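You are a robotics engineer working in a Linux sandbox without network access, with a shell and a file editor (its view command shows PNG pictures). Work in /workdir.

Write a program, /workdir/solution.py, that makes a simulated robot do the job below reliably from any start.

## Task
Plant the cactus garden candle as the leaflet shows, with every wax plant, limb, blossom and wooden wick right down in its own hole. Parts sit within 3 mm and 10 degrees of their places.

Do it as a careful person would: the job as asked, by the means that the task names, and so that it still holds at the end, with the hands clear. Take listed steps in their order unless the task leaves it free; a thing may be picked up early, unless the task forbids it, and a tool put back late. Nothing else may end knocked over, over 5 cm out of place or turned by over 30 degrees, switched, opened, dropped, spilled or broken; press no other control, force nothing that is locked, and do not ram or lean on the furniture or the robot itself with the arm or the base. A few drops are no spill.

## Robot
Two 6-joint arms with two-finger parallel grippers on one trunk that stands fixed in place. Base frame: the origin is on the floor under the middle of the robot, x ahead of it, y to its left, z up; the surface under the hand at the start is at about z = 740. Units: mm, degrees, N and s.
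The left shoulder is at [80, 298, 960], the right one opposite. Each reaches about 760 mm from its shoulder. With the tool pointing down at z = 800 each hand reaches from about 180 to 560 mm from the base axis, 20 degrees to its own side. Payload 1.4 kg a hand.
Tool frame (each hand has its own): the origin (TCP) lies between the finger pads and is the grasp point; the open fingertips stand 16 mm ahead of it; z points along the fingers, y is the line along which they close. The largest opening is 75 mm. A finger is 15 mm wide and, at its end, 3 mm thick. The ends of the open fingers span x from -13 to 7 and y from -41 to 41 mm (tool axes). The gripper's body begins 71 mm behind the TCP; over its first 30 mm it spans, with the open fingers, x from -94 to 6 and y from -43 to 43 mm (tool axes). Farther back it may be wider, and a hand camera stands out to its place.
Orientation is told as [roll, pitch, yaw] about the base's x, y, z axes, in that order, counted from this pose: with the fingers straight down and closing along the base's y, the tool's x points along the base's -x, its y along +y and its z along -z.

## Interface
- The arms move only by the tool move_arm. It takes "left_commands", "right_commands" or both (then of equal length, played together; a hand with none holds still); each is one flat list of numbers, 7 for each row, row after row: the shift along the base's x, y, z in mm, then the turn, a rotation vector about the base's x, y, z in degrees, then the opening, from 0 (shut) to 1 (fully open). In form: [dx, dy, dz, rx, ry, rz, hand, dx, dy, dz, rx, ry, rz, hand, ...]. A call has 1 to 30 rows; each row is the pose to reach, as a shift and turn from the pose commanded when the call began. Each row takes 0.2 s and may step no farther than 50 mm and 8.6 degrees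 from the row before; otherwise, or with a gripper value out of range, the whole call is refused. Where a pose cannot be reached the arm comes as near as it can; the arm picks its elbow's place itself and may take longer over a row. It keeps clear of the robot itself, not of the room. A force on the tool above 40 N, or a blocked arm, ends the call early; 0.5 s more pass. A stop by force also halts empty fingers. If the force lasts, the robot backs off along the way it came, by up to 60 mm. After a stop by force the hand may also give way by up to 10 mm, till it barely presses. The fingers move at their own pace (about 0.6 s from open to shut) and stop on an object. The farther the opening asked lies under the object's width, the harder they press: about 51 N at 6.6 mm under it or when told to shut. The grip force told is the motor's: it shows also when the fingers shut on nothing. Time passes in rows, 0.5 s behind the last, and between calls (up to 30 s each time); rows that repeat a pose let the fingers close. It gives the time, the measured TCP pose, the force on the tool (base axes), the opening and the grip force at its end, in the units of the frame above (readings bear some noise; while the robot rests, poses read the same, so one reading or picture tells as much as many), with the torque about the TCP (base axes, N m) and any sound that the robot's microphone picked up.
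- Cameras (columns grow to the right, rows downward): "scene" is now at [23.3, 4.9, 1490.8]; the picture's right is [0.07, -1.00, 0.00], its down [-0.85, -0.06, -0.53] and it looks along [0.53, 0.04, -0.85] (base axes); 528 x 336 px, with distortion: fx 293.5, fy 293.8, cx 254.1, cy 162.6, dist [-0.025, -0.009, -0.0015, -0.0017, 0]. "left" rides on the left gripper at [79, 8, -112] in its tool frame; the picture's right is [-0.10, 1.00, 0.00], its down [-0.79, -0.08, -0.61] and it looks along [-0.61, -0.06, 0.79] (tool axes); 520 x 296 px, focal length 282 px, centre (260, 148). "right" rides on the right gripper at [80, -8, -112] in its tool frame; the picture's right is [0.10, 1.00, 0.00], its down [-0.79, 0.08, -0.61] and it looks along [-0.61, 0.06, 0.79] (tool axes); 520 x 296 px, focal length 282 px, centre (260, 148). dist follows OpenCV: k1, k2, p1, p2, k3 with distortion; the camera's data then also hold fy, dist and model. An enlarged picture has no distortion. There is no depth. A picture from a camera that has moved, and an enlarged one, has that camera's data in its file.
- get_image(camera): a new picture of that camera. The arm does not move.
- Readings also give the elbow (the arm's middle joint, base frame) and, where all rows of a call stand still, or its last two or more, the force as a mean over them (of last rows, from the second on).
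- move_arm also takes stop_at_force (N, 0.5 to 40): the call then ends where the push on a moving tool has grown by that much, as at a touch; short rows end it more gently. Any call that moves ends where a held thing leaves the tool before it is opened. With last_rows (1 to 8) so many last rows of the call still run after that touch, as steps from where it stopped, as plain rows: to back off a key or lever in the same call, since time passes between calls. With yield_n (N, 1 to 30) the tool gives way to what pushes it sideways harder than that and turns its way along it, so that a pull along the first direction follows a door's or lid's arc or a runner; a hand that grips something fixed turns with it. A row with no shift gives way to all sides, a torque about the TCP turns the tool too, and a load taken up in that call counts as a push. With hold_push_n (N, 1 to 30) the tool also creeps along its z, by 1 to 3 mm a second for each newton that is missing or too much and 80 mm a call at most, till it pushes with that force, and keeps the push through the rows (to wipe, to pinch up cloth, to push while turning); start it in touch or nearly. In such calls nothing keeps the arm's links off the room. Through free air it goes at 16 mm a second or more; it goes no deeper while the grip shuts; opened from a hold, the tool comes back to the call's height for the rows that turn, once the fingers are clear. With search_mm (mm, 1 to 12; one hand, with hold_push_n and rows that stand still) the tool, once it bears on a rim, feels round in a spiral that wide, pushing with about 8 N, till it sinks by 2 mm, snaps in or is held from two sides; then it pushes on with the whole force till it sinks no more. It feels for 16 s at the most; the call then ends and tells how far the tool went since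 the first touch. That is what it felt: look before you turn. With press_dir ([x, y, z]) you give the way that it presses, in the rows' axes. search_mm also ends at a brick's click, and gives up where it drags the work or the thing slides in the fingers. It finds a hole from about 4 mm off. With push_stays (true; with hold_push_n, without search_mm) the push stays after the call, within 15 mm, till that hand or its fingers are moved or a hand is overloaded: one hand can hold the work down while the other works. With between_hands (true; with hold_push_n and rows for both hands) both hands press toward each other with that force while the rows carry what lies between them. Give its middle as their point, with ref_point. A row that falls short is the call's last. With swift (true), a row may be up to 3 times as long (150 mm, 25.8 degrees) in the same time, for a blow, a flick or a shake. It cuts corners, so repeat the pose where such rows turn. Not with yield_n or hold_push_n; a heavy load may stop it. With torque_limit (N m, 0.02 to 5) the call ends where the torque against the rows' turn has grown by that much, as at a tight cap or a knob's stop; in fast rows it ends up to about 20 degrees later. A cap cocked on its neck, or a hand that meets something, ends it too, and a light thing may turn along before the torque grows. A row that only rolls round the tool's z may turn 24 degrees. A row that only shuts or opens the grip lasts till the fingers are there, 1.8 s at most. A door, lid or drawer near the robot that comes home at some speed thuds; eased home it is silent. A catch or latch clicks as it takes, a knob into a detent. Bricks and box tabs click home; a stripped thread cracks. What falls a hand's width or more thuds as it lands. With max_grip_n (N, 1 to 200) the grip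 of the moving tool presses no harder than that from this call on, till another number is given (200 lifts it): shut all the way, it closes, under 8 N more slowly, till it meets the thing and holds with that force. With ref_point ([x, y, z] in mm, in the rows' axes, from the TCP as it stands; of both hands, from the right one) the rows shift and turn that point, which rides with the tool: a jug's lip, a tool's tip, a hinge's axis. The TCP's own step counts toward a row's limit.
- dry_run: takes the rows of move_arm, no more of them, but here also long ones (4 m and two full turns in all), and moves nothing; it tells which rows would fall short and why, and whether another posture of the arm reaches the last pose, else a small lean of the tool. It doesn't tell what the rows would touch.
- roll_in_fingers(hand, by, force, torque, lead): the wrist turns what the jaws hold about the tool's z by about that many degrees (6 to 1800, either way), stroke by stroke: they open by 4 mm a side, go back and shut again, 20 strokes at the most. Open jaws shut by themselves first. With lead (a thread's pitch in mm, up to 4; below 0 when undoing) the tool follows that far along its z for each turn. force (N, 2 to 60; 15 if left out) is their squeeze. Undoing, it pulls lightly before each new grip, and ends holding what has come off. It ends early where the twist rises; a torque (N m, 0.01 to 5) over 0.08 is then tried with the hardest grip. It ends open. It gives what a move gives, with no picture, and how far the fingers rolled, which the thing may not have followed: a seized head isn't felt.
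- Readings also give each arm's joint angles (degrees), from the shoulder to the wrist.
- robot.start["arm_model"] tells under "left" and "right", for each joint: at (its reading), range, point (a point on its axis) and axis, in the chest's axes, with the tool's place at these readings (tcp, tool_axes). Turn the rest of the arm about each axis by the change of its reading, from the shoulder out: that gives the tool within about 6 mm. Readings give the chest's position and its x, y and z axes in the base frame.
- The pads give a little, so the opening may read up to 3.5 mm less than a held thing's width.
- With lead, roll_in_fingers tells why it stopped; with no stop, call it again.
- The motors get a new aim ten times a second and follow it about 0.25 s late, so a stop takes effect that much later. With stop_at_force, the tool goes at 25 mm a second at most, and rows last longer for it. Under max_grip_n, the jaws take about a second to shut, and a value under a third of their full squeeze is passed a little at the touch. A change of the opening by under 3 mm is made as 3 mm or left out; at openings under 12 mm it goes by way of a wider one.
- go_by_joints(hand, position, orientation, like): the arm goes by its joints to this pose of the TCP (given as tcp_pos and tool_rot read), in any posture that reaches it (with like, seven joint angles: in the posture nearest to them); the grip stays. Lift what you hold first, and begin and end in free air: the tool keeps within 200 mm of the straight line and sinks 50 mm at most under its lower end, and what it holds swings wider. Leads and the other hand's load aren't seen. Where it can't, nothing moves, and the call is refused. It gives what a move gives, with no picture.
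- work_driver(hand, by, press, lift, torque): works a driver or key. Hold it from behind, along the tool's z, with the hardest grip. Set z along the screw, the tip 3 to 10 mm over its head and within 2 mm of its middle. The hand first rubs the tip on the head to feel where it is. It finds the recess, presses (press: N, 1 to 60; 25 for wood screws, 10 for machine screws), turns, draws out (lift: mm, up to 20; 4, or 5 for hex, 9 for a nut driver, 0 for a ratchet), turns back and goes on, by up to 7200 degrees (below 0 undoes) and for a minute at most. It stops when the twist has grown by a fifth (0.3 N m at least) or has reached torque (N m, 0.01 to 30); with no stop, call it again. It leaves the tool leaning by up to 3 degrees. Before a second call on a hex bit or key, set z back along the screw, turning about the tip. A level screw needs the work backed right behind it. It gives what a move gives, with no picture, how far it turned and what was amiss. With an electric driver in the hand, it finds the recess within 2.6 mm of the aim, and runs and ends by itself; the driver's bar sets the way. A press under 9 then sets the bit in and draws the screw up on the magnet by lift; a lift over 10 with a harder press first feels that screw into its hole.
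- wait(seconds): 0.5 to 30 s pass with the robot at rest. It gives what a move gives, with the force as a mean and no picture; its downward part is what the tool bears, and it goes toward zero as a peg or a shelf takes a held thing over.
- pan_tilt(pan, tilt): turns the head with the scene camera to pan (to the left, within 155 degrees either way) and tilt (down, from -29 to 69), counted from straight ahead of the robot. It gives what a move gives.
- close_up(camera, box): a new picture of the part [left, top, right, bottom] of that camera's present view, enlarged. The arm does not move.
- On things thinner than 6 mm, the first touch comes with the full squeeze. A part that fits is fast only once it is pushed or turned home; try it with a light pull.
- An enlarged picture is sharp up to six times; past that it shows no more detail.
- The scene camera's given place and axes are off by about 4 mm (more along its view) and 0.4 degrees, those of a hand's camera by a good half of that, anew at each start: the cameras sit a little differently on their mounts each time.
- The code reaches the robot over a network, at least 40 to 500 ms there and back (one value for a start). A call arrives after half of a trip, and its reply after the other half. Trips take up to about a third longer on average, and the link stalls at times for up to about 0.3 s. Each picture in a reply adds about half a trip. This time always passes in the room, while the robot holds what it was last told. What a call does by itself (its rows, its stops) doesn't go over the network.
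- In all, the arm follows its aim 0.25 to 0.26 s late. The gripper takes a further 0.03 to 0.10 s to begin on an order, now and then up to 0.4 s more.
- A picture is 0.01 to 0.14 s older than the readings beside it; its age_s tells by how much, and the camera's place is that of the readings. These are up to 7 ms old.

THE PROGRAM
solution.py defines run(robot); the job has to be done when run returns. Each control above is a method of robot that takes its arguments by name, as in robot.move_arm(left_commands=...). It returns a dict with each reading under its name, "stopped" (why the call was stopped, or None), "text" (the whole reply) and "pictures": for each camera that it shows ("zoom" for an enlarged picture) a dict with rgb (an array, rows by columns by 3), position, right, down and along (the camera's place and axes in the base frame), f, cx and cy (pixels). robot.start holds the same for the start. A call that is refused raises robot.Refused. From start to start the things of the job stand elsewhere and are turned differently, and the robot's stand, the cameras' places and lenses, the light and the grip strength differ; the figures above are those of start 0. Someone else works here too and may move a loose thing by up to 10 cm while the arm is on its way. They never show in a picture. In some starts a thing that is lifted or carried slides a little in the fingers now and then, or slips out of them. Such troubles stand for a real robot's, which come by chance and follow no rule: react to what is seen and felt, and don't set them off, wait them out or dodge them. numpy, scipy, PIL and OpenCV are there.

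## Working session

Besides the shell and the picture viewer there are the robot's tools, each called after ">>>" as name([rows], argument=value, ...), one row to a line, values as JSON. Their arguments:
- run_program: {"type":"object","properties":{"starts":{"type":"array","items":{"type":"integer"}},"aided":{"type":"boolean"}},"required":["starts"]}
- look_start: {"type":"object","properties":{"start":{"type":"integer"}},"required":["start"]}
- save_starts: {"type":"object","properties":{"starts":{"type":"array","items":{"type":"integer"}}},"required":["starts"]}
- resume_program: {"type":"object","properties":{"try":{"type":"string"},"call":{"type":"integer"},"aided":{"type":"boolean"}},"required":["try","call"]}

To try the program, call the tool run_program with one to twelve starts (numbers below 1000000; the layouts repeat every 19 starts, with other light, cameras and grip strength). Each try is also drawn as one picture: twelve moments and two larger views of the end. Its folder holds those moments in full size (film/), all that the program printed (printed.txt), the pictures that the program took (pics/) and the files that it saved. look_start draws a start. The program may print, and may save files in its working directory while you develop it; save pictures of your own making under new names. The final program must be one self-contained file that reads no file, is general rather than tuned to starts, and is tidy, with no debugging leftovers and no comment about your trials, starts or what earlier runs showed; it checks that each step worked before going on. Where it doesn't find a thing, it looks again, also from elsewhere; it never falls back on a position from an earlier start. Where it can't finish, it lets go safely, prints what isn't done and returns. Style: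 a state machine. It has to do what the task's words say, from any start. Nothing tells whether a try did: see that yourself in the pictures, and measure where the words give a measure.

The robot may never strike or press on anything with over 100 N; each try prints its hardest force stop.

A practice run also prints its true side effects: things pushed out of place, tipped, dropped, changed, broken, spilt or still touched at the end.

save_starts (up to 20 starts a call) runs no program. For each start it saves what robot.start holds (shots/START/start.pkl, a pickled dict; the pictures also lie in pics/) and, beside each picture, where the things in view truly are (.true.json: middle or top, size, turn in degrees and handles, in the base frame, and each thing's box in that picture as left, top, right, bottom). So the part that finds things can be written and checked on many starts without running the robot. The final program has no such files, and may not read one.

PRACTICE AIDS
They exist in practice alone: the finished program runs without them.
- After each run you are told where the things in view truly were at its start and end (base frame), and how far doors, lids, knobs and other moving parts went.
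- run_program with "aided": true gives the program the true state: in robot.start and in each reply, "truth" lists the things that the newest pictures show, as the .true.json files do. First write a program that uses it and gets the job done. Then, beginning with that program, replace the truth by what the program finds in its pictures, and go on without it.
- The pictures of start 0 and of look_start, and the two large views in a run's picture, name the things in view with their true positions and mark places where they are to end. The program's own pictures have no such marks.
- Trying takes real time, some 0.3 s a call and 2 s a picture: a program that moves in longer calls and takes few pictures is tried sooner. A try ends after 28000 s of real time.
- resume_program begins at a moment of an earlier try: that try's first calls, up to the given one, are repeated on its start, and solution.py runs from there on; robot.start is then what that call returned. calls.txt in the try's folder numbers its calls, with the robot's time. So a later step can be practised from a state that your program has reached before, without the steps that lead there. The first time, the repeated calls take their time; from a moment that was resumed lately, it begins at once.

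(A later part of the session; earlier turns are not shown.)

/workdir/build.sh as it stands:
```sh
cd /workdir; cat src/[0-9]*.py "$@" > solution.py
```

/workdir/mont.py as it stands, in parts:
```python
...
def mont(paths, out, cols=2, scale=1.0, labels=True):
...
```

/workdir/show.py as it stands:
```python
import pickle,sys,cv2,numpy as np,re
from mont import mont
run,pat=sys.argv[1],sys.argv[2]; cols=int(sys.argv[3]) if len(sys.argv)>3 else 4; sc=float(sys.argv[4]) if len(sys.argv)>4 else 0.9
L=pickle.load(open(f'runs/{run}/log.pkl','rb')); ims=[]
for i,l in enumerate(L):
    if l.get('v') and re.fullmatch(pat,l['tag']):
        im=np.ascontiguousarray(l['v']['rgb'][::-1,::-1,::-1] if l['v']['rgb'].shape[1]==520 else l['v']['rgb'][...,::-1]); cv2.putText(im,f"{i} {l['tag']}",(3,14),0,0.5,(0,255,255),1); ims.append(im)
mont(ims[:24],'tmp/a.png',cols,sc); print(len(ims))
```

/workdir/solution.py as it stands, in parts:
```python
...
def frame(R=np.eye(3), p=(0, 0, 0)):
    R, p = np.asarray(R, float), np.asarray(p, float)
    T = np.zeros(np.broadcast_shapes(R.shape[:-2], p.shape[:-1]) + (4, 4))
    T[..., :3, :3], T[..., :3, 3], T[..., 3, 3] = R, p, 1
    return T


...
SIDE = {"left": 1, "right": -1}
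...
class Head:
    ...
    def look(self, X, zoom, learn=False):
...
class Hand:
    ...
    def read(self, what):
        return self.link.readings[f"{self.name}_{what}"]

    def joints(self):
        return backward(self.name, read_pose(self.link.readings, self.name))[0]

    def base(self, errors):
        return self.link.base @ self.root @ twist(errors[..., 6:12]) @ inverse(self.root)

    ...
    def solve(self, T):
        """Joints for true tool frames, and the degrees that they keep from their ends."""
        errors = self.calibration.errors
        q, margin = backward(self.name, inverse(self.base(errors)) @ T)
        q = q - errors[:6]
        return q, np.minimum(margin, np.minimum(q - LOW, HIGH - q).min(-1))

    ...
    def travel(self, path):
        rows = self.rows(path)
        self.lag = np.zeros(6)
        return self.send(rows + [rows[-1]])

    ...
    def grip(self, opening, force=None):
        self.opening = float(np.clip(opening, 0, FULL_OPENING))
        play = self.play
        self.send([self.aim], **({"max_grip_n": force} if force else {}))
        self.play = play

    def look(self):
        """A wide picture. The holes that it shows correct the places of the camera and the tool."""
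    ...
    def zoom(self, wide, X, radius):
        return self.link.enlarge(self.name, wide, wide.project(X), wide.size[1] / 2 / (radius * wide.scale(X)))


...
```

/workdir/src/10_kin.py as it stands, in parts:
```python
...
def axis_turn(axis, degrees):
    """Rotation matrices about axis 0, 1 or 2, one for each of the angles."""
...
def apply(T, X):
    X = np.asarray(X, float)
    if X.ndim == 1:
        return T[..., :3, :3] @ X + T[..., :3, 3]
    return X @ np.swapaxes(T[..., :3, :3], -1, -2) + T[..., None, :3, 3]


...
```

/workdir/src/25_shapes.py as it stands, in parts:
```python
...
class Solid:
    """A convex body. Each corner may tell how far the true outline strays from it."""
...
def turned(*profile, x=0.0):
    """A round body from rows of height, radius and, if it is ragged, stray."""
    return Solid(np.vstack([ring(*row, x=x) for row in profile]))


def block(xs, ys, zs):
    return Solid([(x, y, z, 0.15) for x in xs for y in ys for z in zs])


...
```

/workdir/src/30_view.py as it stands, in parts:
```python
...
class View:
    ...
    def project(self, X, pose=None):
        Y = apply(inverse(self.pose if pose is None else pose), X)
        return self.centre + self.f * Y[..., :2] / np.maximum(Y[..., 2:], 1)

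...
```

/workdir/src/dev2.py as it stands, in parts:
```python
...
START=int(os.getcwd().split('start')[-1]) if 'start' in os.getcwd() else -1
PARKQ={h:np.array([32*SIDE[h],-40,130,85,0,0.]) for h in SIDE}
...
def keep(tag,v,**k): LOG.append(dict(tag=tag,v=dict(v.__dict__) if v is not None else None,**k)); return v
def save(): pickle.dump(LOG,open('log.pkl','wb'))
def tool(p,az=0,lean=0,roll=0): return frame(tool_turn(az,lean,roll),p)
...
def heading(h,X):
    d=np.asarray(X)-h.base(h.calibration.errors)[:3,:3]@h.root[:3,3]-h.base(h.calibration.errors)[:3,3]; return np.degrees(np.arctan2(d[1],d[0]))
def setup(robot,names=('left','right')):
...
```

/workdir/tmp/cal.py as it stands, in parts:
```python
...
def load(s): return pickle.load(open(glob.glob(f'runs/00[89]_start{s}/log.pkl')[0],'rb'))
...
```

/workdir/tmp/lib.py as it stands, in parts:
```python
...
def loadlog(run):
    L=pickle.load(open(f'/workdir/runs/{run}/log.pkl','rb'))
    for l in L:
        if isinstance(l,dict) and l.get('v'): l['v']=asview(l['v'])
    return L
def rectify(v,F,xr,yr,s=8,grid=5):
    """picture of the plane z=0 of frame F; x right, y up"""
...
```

View /workdir/tmp/a.png

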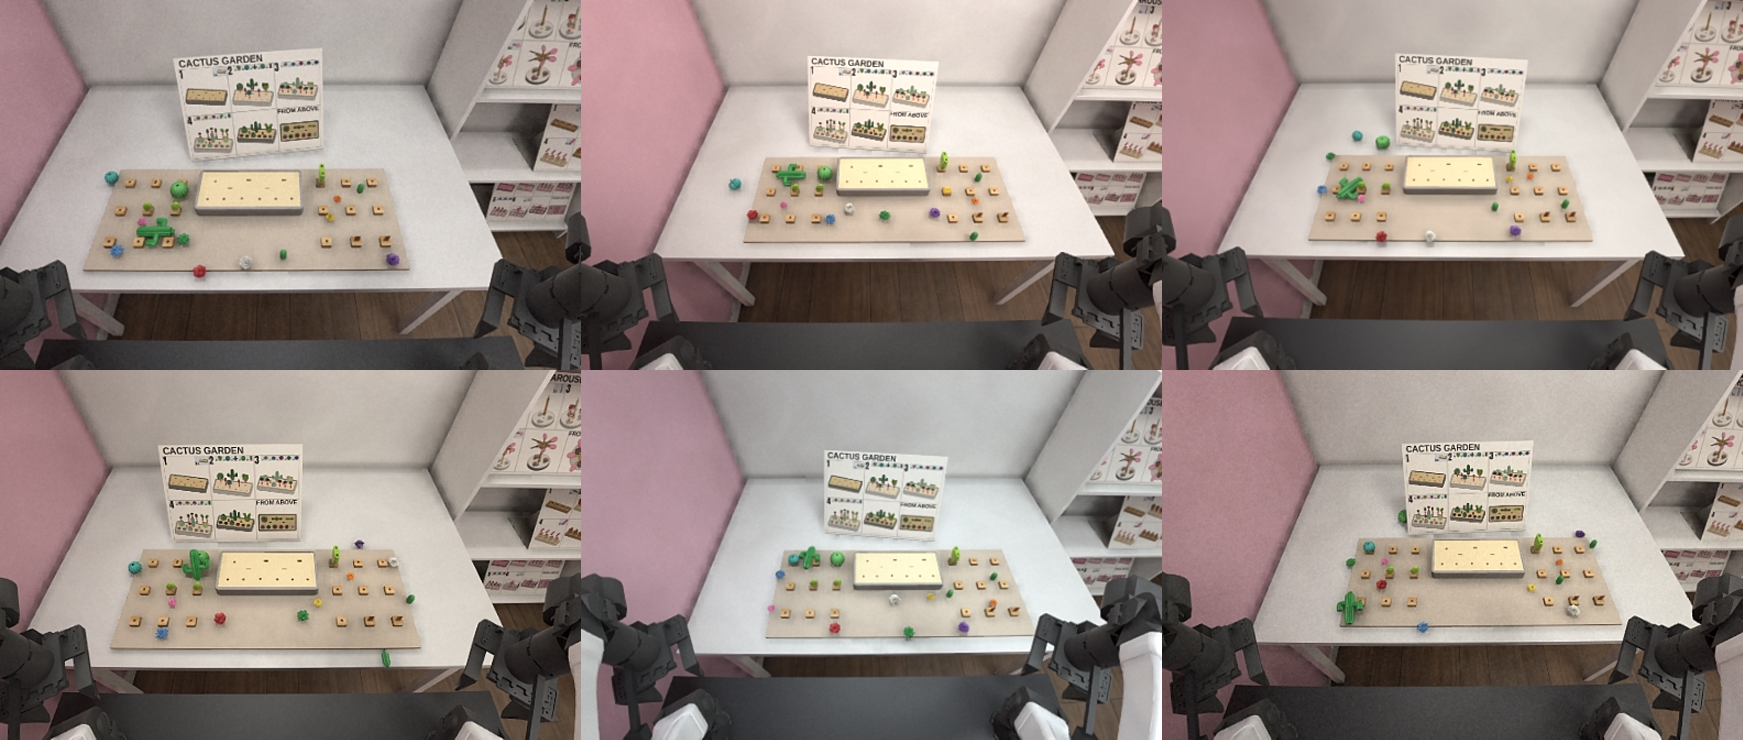

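```bash
cd /workdir && python3 - <<'E'
import pickle,glob,cv2,numpy as np
for s in range(19):
    L=pickle.load(open(glob.glob(f'runs/00[89]_start{s}/log.pkl')[0],'rb'))
    C=L[-1]['C']
    out=[]
    for t in L[-1]['truth']:
        if 'pad' in t['name'] or 'wick' in t['name']: continue
        n=t['name'].replace(' cactus','').replace('cactus ','').replace(' rosette','R').replace(' blossom','B').replace(' barrel','Ba').replace('tall ','')
        out.append(f"{n}({t['centre'][0]:.0f},{t['centre'][1]:.0f},{t['foot_top_z'][0]-749:.0f})"+(f"t{t['tilt']}" if t['tilt'] else ''))
    print(s,C[:2].astype(int),' '.join(out))
E
```

```text
0 [563  80] largeBa(566,277,0) trunk(442,317,0)t90 arm(373,-10,0) arm(571,-229,0) pinkB(471,361,0) yellowB(483,-136,0) orangeB(542,-162,0) purpleR(360,-275,0) greenR(419,242,0) redR(336,189,-9) blueR(388,403,0) whiteR(356,80,0) smallBa(621,489,-9)
1 [613 -70] largeBa(619,114,0) trunk(621,225,-6)t90 smallBa(590,402,-19)t145 arm(397,-313,0) arm(603,-378,0) pinkB(508,231,0) orangeB(519,-350,0) purpleR(476,-218,0) greenR(469,-71,0) redR(470,315,0) blueR(458,88,0) whiteR(493,33,0) yellowB(558,-270,5)
2 [513  80] largeBa(553,280,5) trunk(553,355,5) smallBa(566,470,0) arm(604,-150,0) arm(419,-113,0) pinkB(413,401,0) yellowB(415,-170,0) purpleR(396,-53,0) greenR(355,379,-11)t45 redR(313,475,0) blueR(301,287,0) whiteR(289,-59,-9) orangeB(508,-192,0)t180
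3 [613 -20] largeBa(760,214,-9)t180 trunk(560,291,-8)t93 smallBa(798,313,-20)t36 arm(500,-359,0) arm(490,-150,0) pinkB(525,249,0) yellowB(601,-209,0) purpleR(415,-199,0) greenR(702,388,-9) redR(394,170,0) blueR(555,376,0) whiteR(396,38,0) orangeB(612,-277,0)
4 [513 -70] largeBa(553,130,5) trunk(518,215,-6)t90 smallBa(516,338,-9) arm(600,-455,0) arm(400,-415,0) pinkB(434,274,0) yellowB(486,-292,0) orangeB(421,-363,0) purpleR(363,-136,0) greenR(323,55,0) redR(606,268,0) blueR(306,161,0) whiteR(618,-314,-9)
5 [563  80] largeBa(603,280,5) trunk(603,355,5) smallBa(697,529,-9)t180 arm(518,-219,0) arm(660,-158,0) pinkB(540,388,0)t180 yellowB(439,-78,0) orangeB(515,-167,0) purpleR(547,-284,0) greenR(411,95,0) redR(521,484,-9) blueR(417,318,0) whiteR(383,-151,0)
6 [613  80] largeBa(653,280,5) trunk(436,389,-9)t94 smallBa(588,411,0) arm(484,-163,0) arm(436,-100,0) pinkB(509,457,0)t180 yellowB(495,-34,0) orangeB(504,-212,0) purpleR(703,-298,0) greenR(394,199,0) redR(486,220,0) blueR(484,457,-11)t44 whiteR(398,-259,0)
7 [513  30] largeBa(553,230,5) trunk(520,237,-7)t30 smallBa(527,424,0) arm(421,-367,0) arm(267,-271,-11)t90 pinkB(417,291,0) yellowB(417,-111,0) orangeB(503,-214,0) purpleR(631,-264,-22)t45 greenR(377,-67,0) redR(367,152,0) blueR(328,299,0) whiteR(551,-351,0)
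8 [563 -20] largeBa(693,172,-9)t180 trunk(363,71,0)t90 smallBa(564,207,0) arm(593,-256,0) arm(437,-416,0) pinkB(473,345,0) yellowB(450,-234,0) orangeB(452,-286,0) purpleR(649,-369,0) greenR(634,233,-11)t44 redR(443,203,0) blueR(357,236,0) whiteR(485,-413,0)
9 [513 -20] largeBa(553,180,5) trunk(471,376,0)t90 smallBa(589,263,0) arm(557,-250,0) arm(338,-392,0) pinkB(411,339,0) yellowB(498,-195,0) orangeB(505,-289,0) purpleR(404,-264,0) greenR(301,10,0) redR(315,148,0) blueR(339,64,0) whiteR(401,-208,0)
10 [613 -20] largeBa(653,180,5) trunk(698,252,-5)t90 smallBa(662,387,-9) arm(560,-409,-2)t90 arm(513,-118,0) pinkB(512,323,0) yellowB(518,-256,0) orangeB(558,-295,5) purpleR(384,-182,-9) greenR(429,216,0) redR(439,-33,0) blueR(589,331,0) whiteR(400,-273,0)
11 [613 -20] largeBa(608,178,0) trunk(398,337,0)t90 smallBa(706,352,0) arm(389,-145,-9) arm(499,-188,0) pinkB(575,366,0) orangeB(527,-310,0) purpleR(399,-382,0) greenR(405,170,0) redR(419,78,0) blueR(586,326,0) whiteR(427,-220,0) yellowB(534,-235,0)
12 [ 513 -120] largeBa(553,80,5) trunk(570,180,-6)t90 smallBa(553,230,5) arm(420,-279,0) arm(482,-439,0) pinkB(379,275,0) yellowB(415,-220,0) orangeB(392,-413,0) purpleR(313,-298,0) greenR(302,-137,0) redR(314,76,0) blueR(501,270,0) whiteR(405,-104,0)
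13 [563 -20] largeBa(544,169,-8)t85 trunk(646,256,-6)t90 smallBa(652,370,0) arm(414,-259,-4)t90 arm(606,-251,0) yellowB(440,-153,0) orangeB(439,-314,0) purpleR(486,-402,0) greenR(378,-58,0) redR(459,116,0) blueR(372,83,0) whiteR(363,-289,0) pinkB(461,281,0)
14 [613 -20] largeBa(683,195,-15)t29 trunk(442,220,-6)t90 smallBa(620,330,0) arm(598,-381,0) pinkB(565,384,-9) yellowB(532,-209,0) orangeB(542,-260,0) purpleR(418,-140,0) greenR(488,26,0) redR(554,283,-8)t137 blueR(498,371,0) whiteR(474,-76,0) arm(604,-294,-2)t90
15 [ 563 -120] largeBa(753,126,-16)t88 trunk(392,256,-14)t96 smallBa(603,230,5) arm(476,-365,0) arm(616,-516,0) pinkB(556,176,0) yellowB(456,-277,0) orangeB(548,-387,0) purpleR(673,-494,-9) greenR(555,286,-9) redR(466,173,0) blueR(337,46,-9) whiteR(378,-381,0)
16 [563  30] largeBa(645,271,0) trunk(434,121,-5)t90 smallBa(660,378,0) arm(549,-288,0) arm(574,-354,0) pinkB(468,404,0) yellowB(447,-221,0) orangeB(475,-267,0) purpleR(335,-349,-9) greenR(411,63,0) redR(335,373,-9) blueR(441,288,-11)t44 whiteR(472,-319,0)
17 [513 -70] largeBa(541,158,-13)t32 trunk(553,205,5) smallBa(508,260,0) arm(603,-113,0) arm(594,-305,0) pinkB(418,260,0)t180 yellowB(410,-226,0) orangeB(402,-328,0) purpleR(341,-210,0) greenR(457,336,-9) redR(287,7,-9) blueR(295,278,0) whiteR(317,-96,0)
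18 [563 -20] largeBa(603,180,5) trunk(351,364,-10)t90 smallBa(577,373,0) arm(469,-250,0) arm(313,-252,-11)t90 pinkB(450,389,-9) yellowB(442,-138,0) orangeB(448,-322,0) purpleR(441,-76,0) greenR(340,-53,-9) redR(622,303,0) blueR(613,232,-11)t44 whiteR(458,-206,0)
```

```bash
cd /workdir
python3 - <<'E'
import pickle,glob,cv2,numpy as np
from mont import mont
ims=[]
for s in range(19):
    L=pickle.load(open(glob.glob(f'runs/00[89]_start{s}/log.pkl')[0],'rb'))
    for l in L:
        if isinstance(l['tag'],dict) and l['tag']['name']=='white rosette':
            im=l['pic']['rgb'][...,::-1]; ims.append(np.ascontiguousarray(im[167-70:167+70,264-80:264+80]))
mont(ims,'tmp/a.png',7,1.5)
E
python3 show.py 013_start9 '.*' 5 0.6; cp tmp/a.png tmp/b.png
python3 - <<'E'
import pickle,glob,cv2,numpy as np
from mont import mont
ims=[]
for s in range(19):
    L=pickle.load(open(glob.glob(f'runs/00[89]_start{s}/log.pkl')[0],'rb'))
    for l in L:
        if isinstance(l['tag'],dict) and l['tag']['name']=='white rosette':
            im=l['pic']['rgb'][...,::-1]; ims.append(np.ascontiguousarray(im[167-70:167+70,264-80:264+80]))
mont(ims,'tmp/a.png',7,1.5)
E
```

```text
22
```

View /workdir/tmp/a.png

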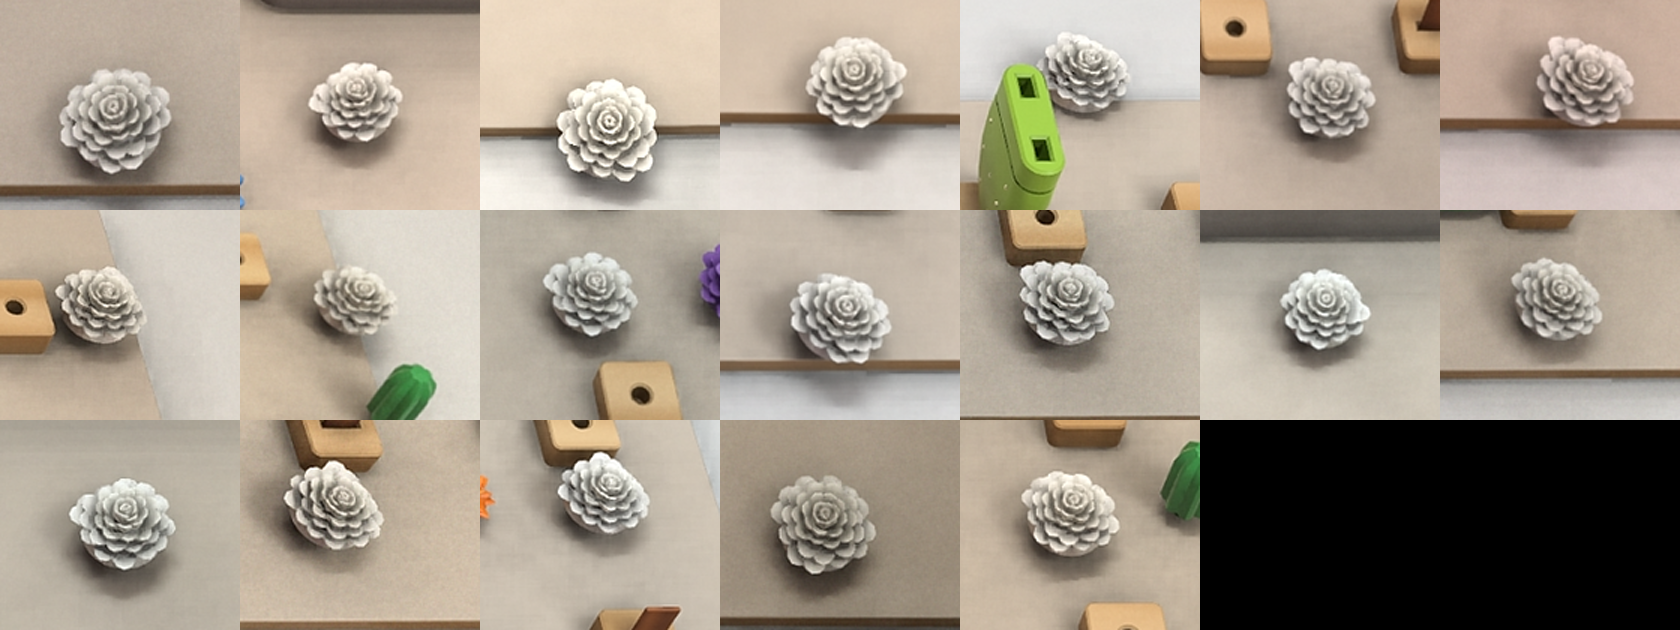

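View /workdir/tmp/b.png

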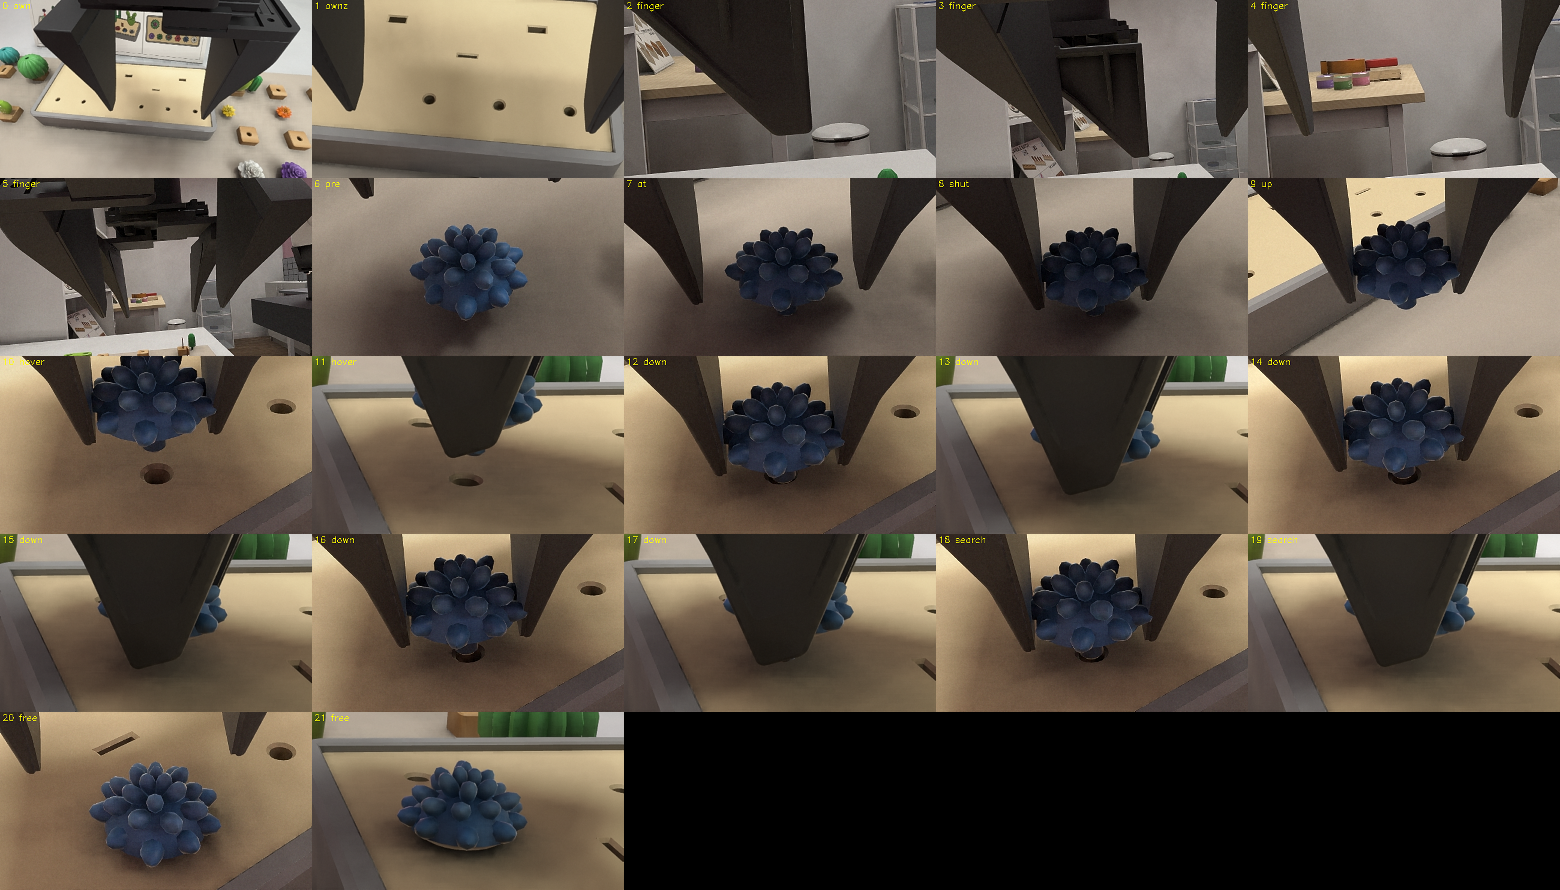

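```bash
cd /workdir && python3 tmp/t1.py 2>&1 | tail -42; python3 - <<'E'
import pickle,glob,json
for s in range(19):
    t=json.load(open(glob.glob(f'shots/{s}/pics/*scene.true.json')[0]))
    t=t if isinstance(t,list) else t.get('things',t)
    L=pickle.load(open(glob.glob(f'runs/00[89]_start{s}/log.pkl')[0],'rb'))
    if s==0: print([x['name'] for x in t])
    print(s,L[-1]['C'][:2],[ {k:v for k,v in x.items() if k!='box'} for x in t if 'leaf' in x['name'] or 'instr' in x['name']])
E
```

```text
0 [ 2.56  1.5  -2.16 -0.02 -0.34 -0.28] 3; 1 [ -0.67  -8.19 -10.29   0.61  -0.44   0.03] 2; 2 [ 7.39  4.14  2.47  0.1  -0.26 -0.58] 3; 3 [-3.08 -0.45 -1.26  0.23  0.12  0.44] 2; 4 [-6.69 -3.22  1.41  0.36  0.21  0.18] 2; 5 [ 8.99 -1.39 -9.74  0.31  0.22 -0.12] 3; 6 [-1.33  3.63 -4.69  0.2   0.12  0.34] 2; 7 [-0.86 -1.57  1.51 -0.16  0.05 -0.02] 3; 8 [-1.96 -2.56 -2.41  0.1   0.04  0.33] 3; 9 [-2.08  0.01  4.15  0.38  0.06 -0.86] 2; 10 [ 8.   -1.1  -6.29  0.07 -0.09 -0.18] 2; 11 [-4.83 -1.54  1.19  0.03 -0.23 -0.26] 2; 12 [ 2.25  1.78 -0.48  0.14  0.03 -0.25] 2; 13 [ 1.71  1.43 -0.54  0.09  0.08 -0.24] 3; 14 [-3.39 -1.3   8.73  0.12 -0.    0.25] 2; 15 [ 1.5  -1.27 -0.91 -0.17  0.1  -0.19] 3; 16 [  3.55   2.43 -11.03   0.04   0.19  -0.39] 3; 17 [ 1.44  1.51 -0.07 -0.5  -0.08  0.01] 2; 18 [-1.61 -5.1  -1.34  0.08 -0.05  0.16] 3; 
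('blue rosette', 'hand') 3 [-0.33 -0.31 -0.31] [0.33 0.34 0.35] [ 99. 102. 106.] [132. 133. 133.]
('blue rosette', 'scene') 19 [-0.39 -0.34 -0.3 ] [0.26 0.29 0.31] [124. 143. 170.] [138. 141. 143.]
('board', 'scene') 19 [0.04 0.08 0.1 ] [-0.13 -0.09 -0.07] [168. 184. 201.] [-65. -53. -43.]
('cactus arm', 'hand') 12 [-0.6  -0.52  0.11] [-0.63 -0.57 -0.2 ] [ 64.  79. 156.] [-138. -131.  -61.]
('cactus arm', 'scene') 38 [-0.66 -0.57 -0.52] [-0.63 -0.58 -0.52] [ 90. 108. 153.] [-141. -135. -131.]
('green rosette', 'hand') 6 [-0.7  -0.64 -0.62] [-0.6  -0.58 -0.58] [52. 61. 79.] [-139. -138. -137.]
('green rosette', 'scene') 19 [-0.82 -0.75 -0.68] [-0.65 -0.61 -0.58] [ 97. 108. 120.] [-143. -141. -138.]
('large barrel cactus', 'hand') 6 [-0.5  -0.46 -0.41] [-0.65 -0.62 -0.53] [ 69.  81. 104.] [-131. -128. -123.]
('large barrel cactus', 'scene') 19 [-0.55 -0.51 -0.45] [-0.64 -0.59 -0.55] [109. 163. 194.] [-134. -131. -127.]
('large cactus pad', 'hand') 6 [-0.18 -0.14 -0.12] [-1.01 -0.98 -0.96] [ 89.  94. 116.] [-101.  -98.  -97.]
('large cactus pad', 'scene') 19 [-0.16 -0.12 -0.09] [-0.91 -0.82 -0.73] [118. 132. 143.] [-101.  -98.  -96.]
('orange blossom', 'hand') 6 [0.71 0.76 0.79] [-1.1  -1.05 -1.01] [130. 156. 191.] [-57. -54. -52.]
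('orange blossom', 'scene') 19 [0.57 0.63 0.68] [-1.07 -1.01 -0.92] [176. 199. 211.] [-59. -58. -55.]
('pink blossom', 'hand') 6 [0.77 0.84 0.87] [0.41 0.45 0.47] [132. 157. 213.] [28. 28. 29.]
('pink blossom', 'scene') 19 [0.63 0.72 0.8 ] [0.31 0.36 0.45] [166. 181. 213.] [25. 28. 30.]
('purple rosette', 'hand') 6 [0.46 0.5  0.54] [0.67 0.71 0.75] [55. 63. 69.] [52. 55. 58.]
('purple rosette', 'scene') 19 [0.32 0.36 0.39] [0.5  0.55 0.58] [ 80.  98. 116.] [53. 56. 61.]
('red rosette', 'hand') 6 [1.14 1.18 1.44] [0.04 0.07 0.1 ] [74. 81. 90.] [2. 3. 4.]
('red rosette', 'scene') 19 [0.94 1.   1.09] [-0.03  0.01  0.06] [114. 125. 140.] [-1.  1.  3.]
('rim', 'scene') 19 [0.03 0.08 0.11] [-0.24 -0.22 -0.17] [229. 250. 259.] [-81. -69. -62.]
('side', 'scene') 19 [0.06 0.11 0.13] [-0.13 -0.08 -0.06] [ 98. 110. 121.] [-47. -41. -34.]
('small barrel cactus', 'hand') 6 [-0.69 -0.66 -0.58] [-0.09 -0.06 -0.04] [ 83.  93. 110.] [-177. -174. -172.]
('small barrel cactus', 'scene') 19 [-0.76 -0.73 -0.69] [-0.09 -0.06 -0.04] [137. 154. 169.] [-177. -175. -173.]
('small cactus pad', 'hand') 12 [-0.13 -0.1  -0.07] [-0.99 -0.98 -0.93] [ 79.  88. 103.] [-97. -96. -94.]
('small cactus pad', 'scene') 38 [-0.15 -0.11 -0.08] [-0.96 -0.92 -0.84] [105. 120. 135.] [-100.  -97.  -95.]
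('table', 'scene') 19 [-0.02  0.02  0.04] [-0.05 -0.01  0.  ] [208. 229. 248.] [-160.  -52.  170.]
('tall cactus trunk', 'hand') 6 [-0.72 -0.69 -0.52] [-0.65 -0.57 -0.53] [ 58.  80. 112.] [-142. -139. -133.]
('tall cactus trunk', 'scene') 19 [-0.82 -0.76 -0.69] [-0.69 -0.62 -0.6 ] [ 96. 133. 152.] [-144. -140. -137.]
('wax', 'scene') 19 [0.02 0.08 0.11] [-0.24 -0.22 -0.17] [232. 251. 259.] [-84. -70. -63.]
('white rosette', 'hand') 6 [0.04 0.07 0.09] [-0.11 -0.08 -0.06] [ 93.  95. 107.] [-56. -49. -46.]
('white rosette', 'scene') 19 [0.01 0.05 0.07] [-0.11 -0.07 -0.05] [125. 139. 153.] [-82. -61. -48.]
('wood', 'scene') 28 [0.12 0.17 0.2 ] [-0.31 -0.28 -0.25] [203. 233. 254.] [-65. -59. -55.]
('wooden wick', 'scene') 9 [0.48 0.55 0.56] [-0.5  -0.48 -0.44] [ 96. 107. 128.] [-43. -42. -40.]
('woodside', 'scene') 26 [0.21 0.26 0.29] [-0.4  -0.36 -0.32] [ 96. 121. 144.] [-57. -55. -52.]
('yellow blossom', 'hand') 6 [0.19 0.22 0.26] [-1.58 -1.5  -1.45] [127. 150. 162.] [-83. -81. -80.]
('yellow blossom', 'scene') 19 [0.13 0.17 0.19] [-1.2  -1.11 -1.02] [168. 188. 211.] [-83. -81. -80.]
['large barrel cactus', 'tall cactus trunk', 'large cactus pad', 'cactus arm', 'cactus arm', 'small cactus pad', 'small cactus pad', 'pink blossom', 'yellow blossom', 'orange blossom', 'purple rosette', 'green rosette', 'red rosette', 'blue rosette', 'white rosette', 'wooden wick']
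0 [563.  80.] []
1 [613. -70.] []
2 [513.  80.] []
3 [613. -20.] []
4 [513. -70.] []
5 [563.  80.] []
6 [613.  80.] []
7 [513.  30.] []
8 [563. -20.] []
9 [513. -20.] []
10 [613. -20.] []
11 [613. -20.] []
12 [ 513. -120.] []
13 [563. -20.] []
14 [613. -20.] []
15 [ 563. -120.] []
16 [563.  30.] []
17 [513. -70.] []
18 [563. -20.] []
```

```bash
cd /workdir && cat > src/26_gripper.py <<'E'


# ------------------------------------------------------------- the gripper
def loft(*sections):
    """A body through rectangles, each given as z, its two x and its two y."""
    return Solid([(x, y, z, 0.15) for z, xs, ys in sections for x in xs for y in ys])


def finger(side):
    """The pieces of one finger in the tool's frame, with the gripper shut."""
    rows = [(16, (-4, 5.5), (0, 2)), (14, (-6.5, 6.7), (0, 2.4)), (-10, (-28, 6.7), (0, 6.8)),
            (-35, (-52, 6.7), (2, 15)), (-58, (-92, 6.7), (4, 26)), (-71, (-92, 6.7), (4, 26))]
    rows = [(z, xs, side * np.array(ys)) for z, xs, ys in rows]
    return [loft(*rows[:3]), loft(*rows[2:4]), loft(*rows[3:])]


FINGERS = {side: finger(side) for side in (1, -1)}
HOUSING = [block((-94, 6), (-43, 43), (-101, -71)), turned((-100, 38), (-205, 42), x=-44),
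           block((66, 94), (-21, 21), (-128, -99)), loft((-100, (0, 70), (-14, 14)), (-135, (0, 70), (-14, 14)))]


def gripper(tool, opening):
    """The gripper as a list of solids with their frames."""
    return ([(solid, tool @ frame(p=[0, side * opening / 2, 0])) for side in FINGERS for solid in FINGERS[side]]
            + [(solid, tool) for solid in HOUSING])
E
cat > tmp/e.py <<'E'
def run(robot):
    link,head,H=setup(robot)
    L,R=H['left'],H['right']
    for h in H.values(): h.travel([PARKQ[h.name]])
    keep('leaflet',head.look(np.array([200,0,860.]),2.2))
    for x in (-150,110):
        for y in (480,160,-160,-480): keep('tile',head.look(np.array([x,y,760.]),3.6))
    if START in (9,):
      X=np.array([-120,60,900.])
      for az,lean,roll in [(-10,30,0),(-10,30,90),(-30,70,0),(-10,0,-60)]:
        q,m=L.solve(tool(X,az,lean,roll)); print(m); L.grip(40); L.travel([q])
        q,m=R.solve(tool(np.array([-170,-220,980.]),70,115,0)); print(m); R.travel([q])
        keep('grip',R.look(),tool=L.tool(),q=L.joints(),base=L.base(L.calibration.errors),e=L.calibration.errors)
        keep('grip',head.look(X+[-80,60,130],1.8),tool=L.tool(),q=L.joints(),base=L.base(L.calibration.errors),e=L.calibration.errors)
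      for h in H.values(): h.travel([PARKQ[h.name]])
    for h in H.values():
        q,m=h.solve(tool(np.array([-80,40*SIDE[h.name],900.]),heading(h,[-80,0,0]),40,0)); h.travel([q])
        for o in (75,40,14):
            h.grip(o); w=h.look(); keep('own',h.zoom(w,h.tool()[:3,3]+8*h.tool()[:3,2],o/2*0.6+10),tool=h.tool(),gap=h.read('finger_gap'),hand=h.name,e=h.calibration.errors,wide=w.pose)
        h.grip(75); h.travel([PARKQ[h.name]])
    save()
E
sh build.sh src/dev2.py tmp/e.py; python3 -c "exec(open('solution.py').read())"
```

```text
(no output)
```

>>> run_program(starts=[9,15])

```text
start 9: the program ran to its end; ended at 136 s after 89 calls; force stops 0; side effects: none; picture: runs/015_start9/film.png
truly, at the start (base frame, mm): large barrel cactus middle [553.0, 180.0, 777.0], turned -90.0 degrees; tall cactus trunk middle [471.0, 376.0, 762.0], turned -56.0 degrees; small barrel cactus middle [589.0, 263.0, 767.0], turned 167.0 degrees; large cactus pad middle [553.0, -220.0, 785.0], turned 0.0 degrees; cactus arm middle [557.0, -250.0, 769.0], turned 167.0 degrees; cactus arm middle [338.0, -392.0, 769.0], turned -11.0 degrees; small cactus pad middle [458.0, 175.0, 774.0], turned -90.0 degrees; small cactus pad middle [458.0, 250.0, 774.0], turned -90.0 degrees; pink blossom middle [411.0, 339.0, 760.0], turned -137.0 degrees; yellow blossom middle [498.0, -195.0, 760.0], turned 97.0 degrees; orange blossom middle [505.0, -289.0, 760.0], turned -120.0 degrees; purple rosette middle [404.0, -264.0, 763.0], turned -72.0 degrees; green rosette middle [301.0, 10.0, 762.0], turned 122.0 degrees; red rosette middle [315.0, 148.0, 763.0], turned -92.0 degrees; blue rosette middle [339.0, 64.0, 762.0], turned -47.0 degrees; white rosette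 middle [401.0, -208.0, 762.0], turned -94.0 degrees
truly, at the end (base frame, mm): large barrel cactus middle [553.0, 180.0, 777.0], turned -90.0 degrees; tall cactus trunk middle [471.0, 376.0, 762.0], turned -56.0 degrees; small barrel cactus middle [589.0, 263.0, 767.0], turned 167.0 degrees; large cactus pad middle [553.0, -220.0, 785.0], turned 0.0 degrees; cactus arm middle [557.0, -250.0, 769.0], turned 167.0 degrees; cactus arm middle [338.0, -392.0, 769.0], turned -11.0 degrees; small cactus pad middle [458.0, 175.0, 774.0], turned -90.0 degrees; small cactus pad middle [458.0, 250.0, 774.0], turned -90.0 degrees; pink blossom middle [411.0, 339.0, 760.0], turned -137.0 degrees; yellow blossom middle [498.0, -195.0, 760.0], turned 97.0 degrees; orange blossom middle [505.0, -289.0, 760.0], turned -120.0 degrees; purple rosette middle [404.0, -264.0, 763.0], turned -72.0 degrees; green rosette middle [301.0, 10.0, 762.0], turned 122.0 degrees; red rosette middle [315.0, 148.0, 763.0], turned -92.0 degrees; blue rosette middle [339.0, 64.0, 762.0], turned -47.0 degrees; white rosette middle [401.0, -208.0, 762.0], turned -94.0 degrees
skip
skip
10 9 14 skip
11 7 [ 0.94  1.4  -0.19  3.75  0.67  0.32  8.22 -6.82 -2.28 -0.09 -1.05  0.24 -1.91  0.83  1.1  -0.15 -0.1   0.04]
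skip
skip
9 10 12 skip
9 10 [ 0.8   1.67 -0.08 -0.59  0.08 -0.95  3.77 -6.04  1.1  -0.06 -1.31  0.2   1.12  2.56  1.67 -0.11 -0.04 -0.12]
55.50497457162641
-106.31250663824267
57.42240203069595
-106.31250663824267
25.31584424459419
-106.31250663824267
20.55436134172004
-106.31250663824267

start 15: the program ran to its end; ended at 72 s after 61 calls; force stops 0; side effects: none; picture: runs/015_start15/film.png
truly, at the start (base frame, mm): large barrel cactus middle [753.0, 126.0, 763.0], turned 128.0 degrees; tall cactus trunk middle [392.0, 256.0, 765.0], turned -84.0 degrees; small barrel cactus middle [603.0, 230.0, 772.0], turned -90.0 degrees; large cactus pad middle [603.0, -320.0, 785.0], turned 0.0 degrees; cactus arm middle [476.0, -365.0, 769.0], turned 63.0 degrees; cactus arm middle [616.0, -516.0, 769.0], turned 29.0 degrees; small cactus pad middle [508.0, 75.0, 774.0], turned -90.0 degrees; small cactus pad middle [508.0, 150.0, 774.0], turned -90.0 degrees; pink blossom middle [556.0, 176.0, 760.0], turned -21.0 degrees; yellow blossom middle [456.0, -277.0, 760.0], turned 135.0 degrees; orange blossom middle [548.0, -387.0, 760.0], turned 111.0 degrees; purple rosette middle [673.0, -494.0, 754.0], turned 148.0 degrees; green rosette middle [555.0, 286.0, 753.0], turned -16.0 degrees; red rosette middle [466.0, 173.0, 763.0], turned -161.0 degrees; blue rosette middle [337.0, 46.0, 753.0], turned 15.0 degrees; white rosette middle [378.0, -381.0, 762.0], turned 174.0 degrees
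truly, at the end (base frame, mm): large barrel cactus middle [753.0, 126.0, 763.0], turned 128.0 degrees; tall cactus trunk middle [392.0, 256.0, 765.0], turned -84.0 degrees; small barrel cactus middle [603.0, 230.0, 772.0], turned -90.0 degrees; large cactus pad middle [603.0, -320.0, 785.0], turned 0.0 degrees; cactus arm middle [476.0, -365.0, 769.0], turned 63.0 degrees; cactus arm middle [616.0, -516.0, 769.0], turned 29.0 degrees; small cactus pad middle [508.0, 75.0, 774.0], turned -90.0 degrees; small cactus pad middle [508.0, 150.0, 774.0], turned -90.0 degrees; pink blossom middle [556.0, 176.0, 760.0], turned -21.0 degrees; yellow blossom middle [456.0, -277.0, 760.0], turned 135.0 degrees; orange blossom middle [548.0, -387.0, 760.0], turned 111.0 degrees; purple rosette middle [673.0, -494.0, 754.0], turned 148.0 degrees; green rosette middle [555.0, 286.0, 753.0], turned -16.0 degrees; red rosette middle [466.0, 173.0, 763.0], turned -161.0 degrees; blue rosette middle [337.0, 46.0, 753.0], turned 15.0 degrees; white rosette middle [378.0, -381.0, 762.0], turned 174.0 degrees
skip
skip
skip
10 12 skip
11 skip
[ 0.11  1.   -0.54  1.45  0.57  0.67  4.57  2.81 -0.11  0.36 -0.27  0.03  1.64 -0.85  1.78  0.02 -0.02 -0.11]
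skip
skip
13 8 12 skip
11 8 [-0.14  0.48  0.23 -0.24  1.5  -0.42  1.69  1.7   1.5  -0.24 -0.29 -0.04 -0.52  1.29 -1.35 -0.1   0.1   0.11]
```

```bash
cd /workdir && cat >> tmp/lib.py <<'E'
def draw(v,bodies,col=(0,255,255),im=None,gamma=0.7):
    if im is None: im=np.ascontiguousarray((255*(v.rgb[...,::-1]/255.)**gamma).astype(np.uint8))
    for s,T in bodies:
        uv=v.project(apply(T,s.corners))-0.5
        cv2.polylines(im,[cv2.convexHull((np.clip(uv,-3000,3000)*16).astype(np.int32))],True,col,1,cv2.LINE_AA,4)
    return im
E
python3 - <<'E'
exec(open('tmp/lib.py').read())
L=loadlog('015_start9')
ims=[draw(l['v'],gripper(l['tool'],40)) for l in L if l['tag']=='grip'][1::2]
ims+=[draw(l['v'],[],gamma=1) for r in('015_start9','015_start15') for l in loadlog(r) if l['tag']=='leaflet']
mont(ims,'tmp/a.png',3,1.2)
ims=[draw(l['v'],gripper(l['tool'],l['gap'])[:6])[::-1,::-1] for r in('015_start9','015_start15') for l in loadlog(r) if l['tag']=='own']
mont(ims,'tmp/b.png',3,0.9)
E
```

```text
(no output)
```

View /workdir/tmp/a.png

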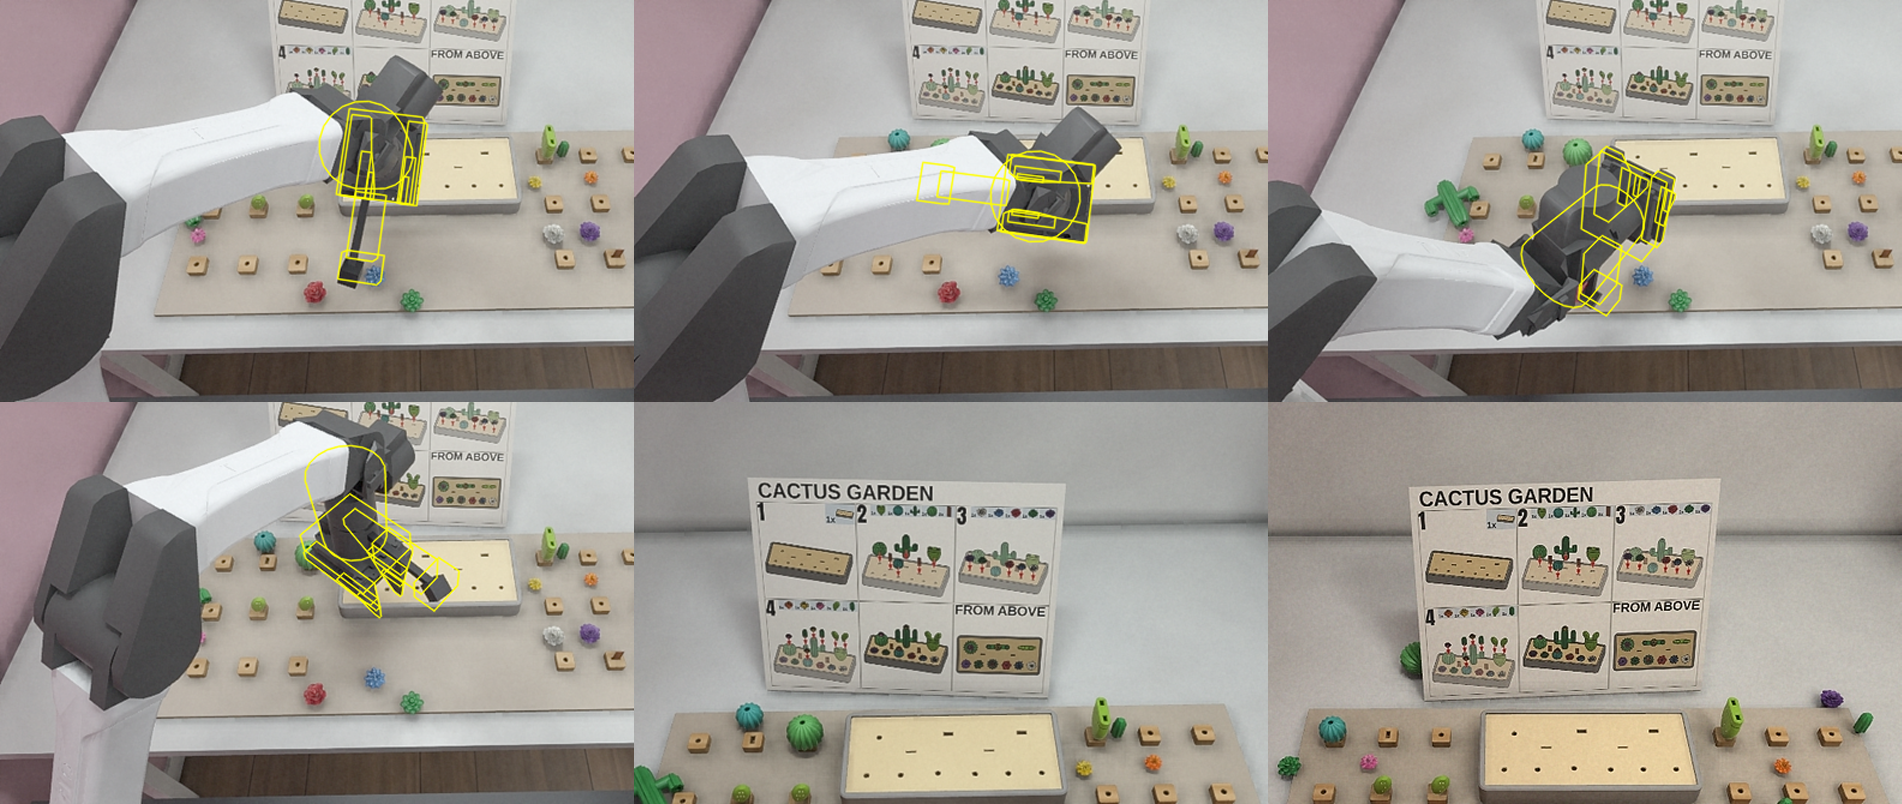

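View /workdir/tmp/b.png

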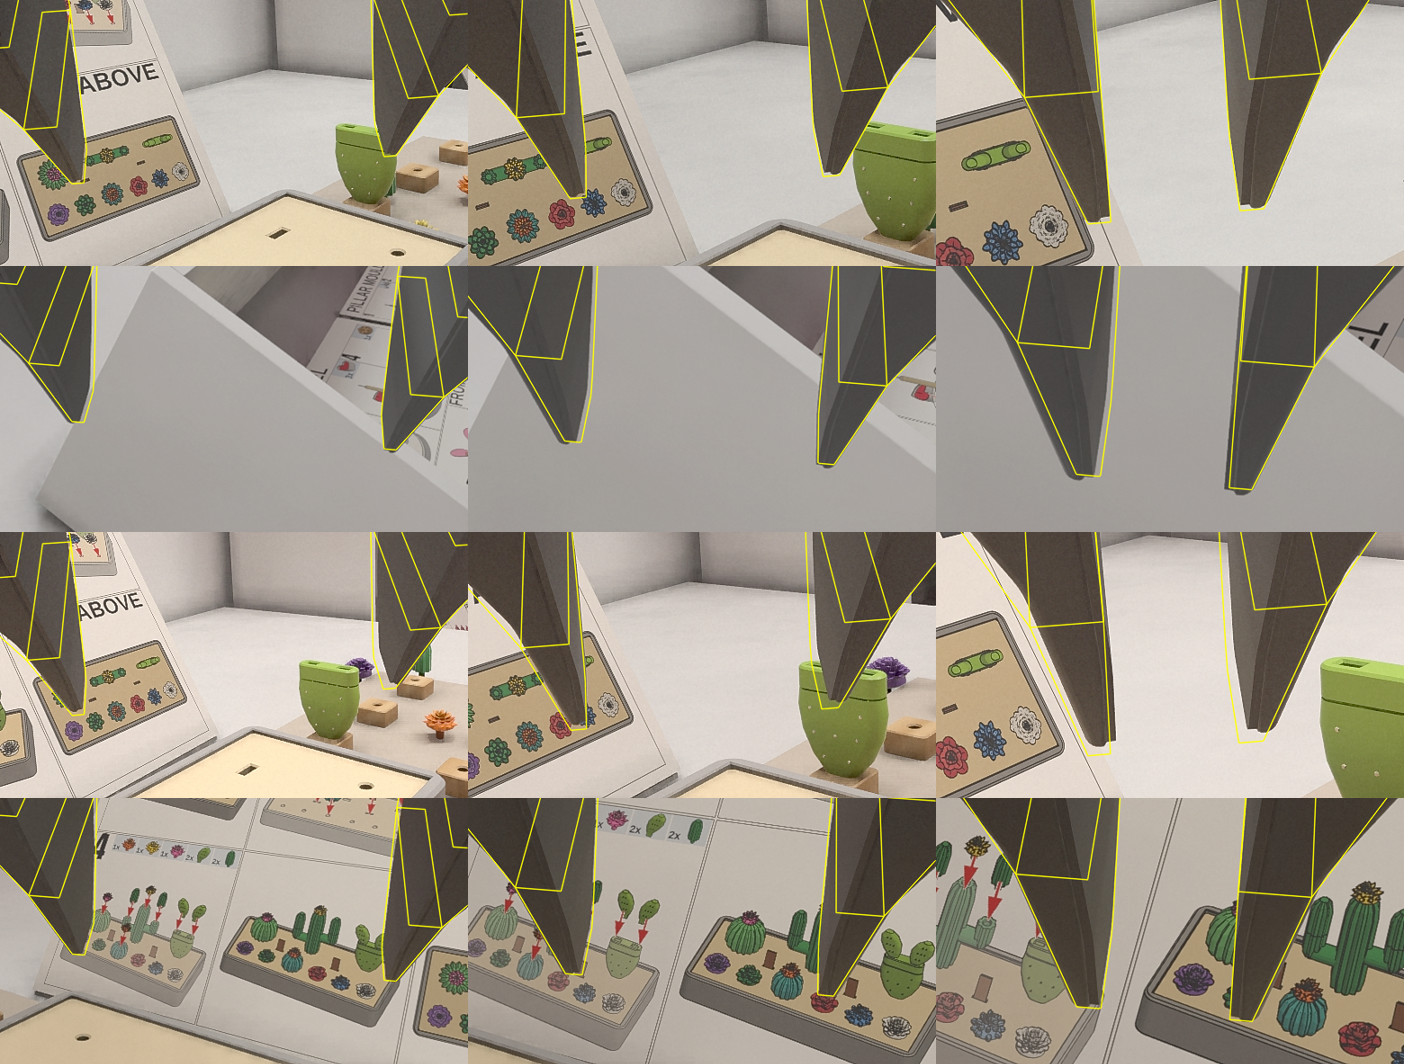

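```bash
cd /workdir && python3 - <<'E'
exec(open('tmp/lib.py').read())
from scipy.optimize import least_squares
ims=[]
for r,ox,pts in (('015_start9',634,[(749,478),(1066,484),(1048,697),(766,690)]),('015_start15',1268,[(1409,487),(1721,478),(1700,689),(1424,700)])):
    v=[l['v'] for l in loadlog(r) if l['tag']=='leaflet'][0]
    uv=(np.array(pts)-[ox,402]+0.5)/1.2
    def F(p): return frame(axis_turn(2,p[2])@axis_turn(1,p[3])@np.array([[0,0,-1],[-1,0,0],[0,1,0.]]),[p[0],p[1],741])
    f=lambda p:(v.project(apply(F(p),[(-p[4]/2,p[5],0),(p[4]/2,p[5],0),(p[4]/2,0,0),(-p[4]/2,0,0)]))-uv).ravel()
    s=least_squares(f,[170,0,0,15,300,260]); print(s.x,s.fun, apply(F(s.x),[0,s.x[5]/2,0]))
    ims.append(rectify(v,F(s.x),(-200,200),(-10,300),2.2,20))
mont(ims,'tmp/a.png',2,1)
E
```

```text
[134.06  64.5   -3.29  31.37 423.21 300.67] [-0.18  0.11 -0.38 -0.13  0.42  0.41  0.21 -0.4 ] [212.18  60.01 869.36]
[132.18  20.34   2.81  29.07 420.48 301.3 ] [-0.34 -0.12 -0.08  0.14  0.1   0.11  0.38 -0.12] [205.28  23.94 872.68]
```

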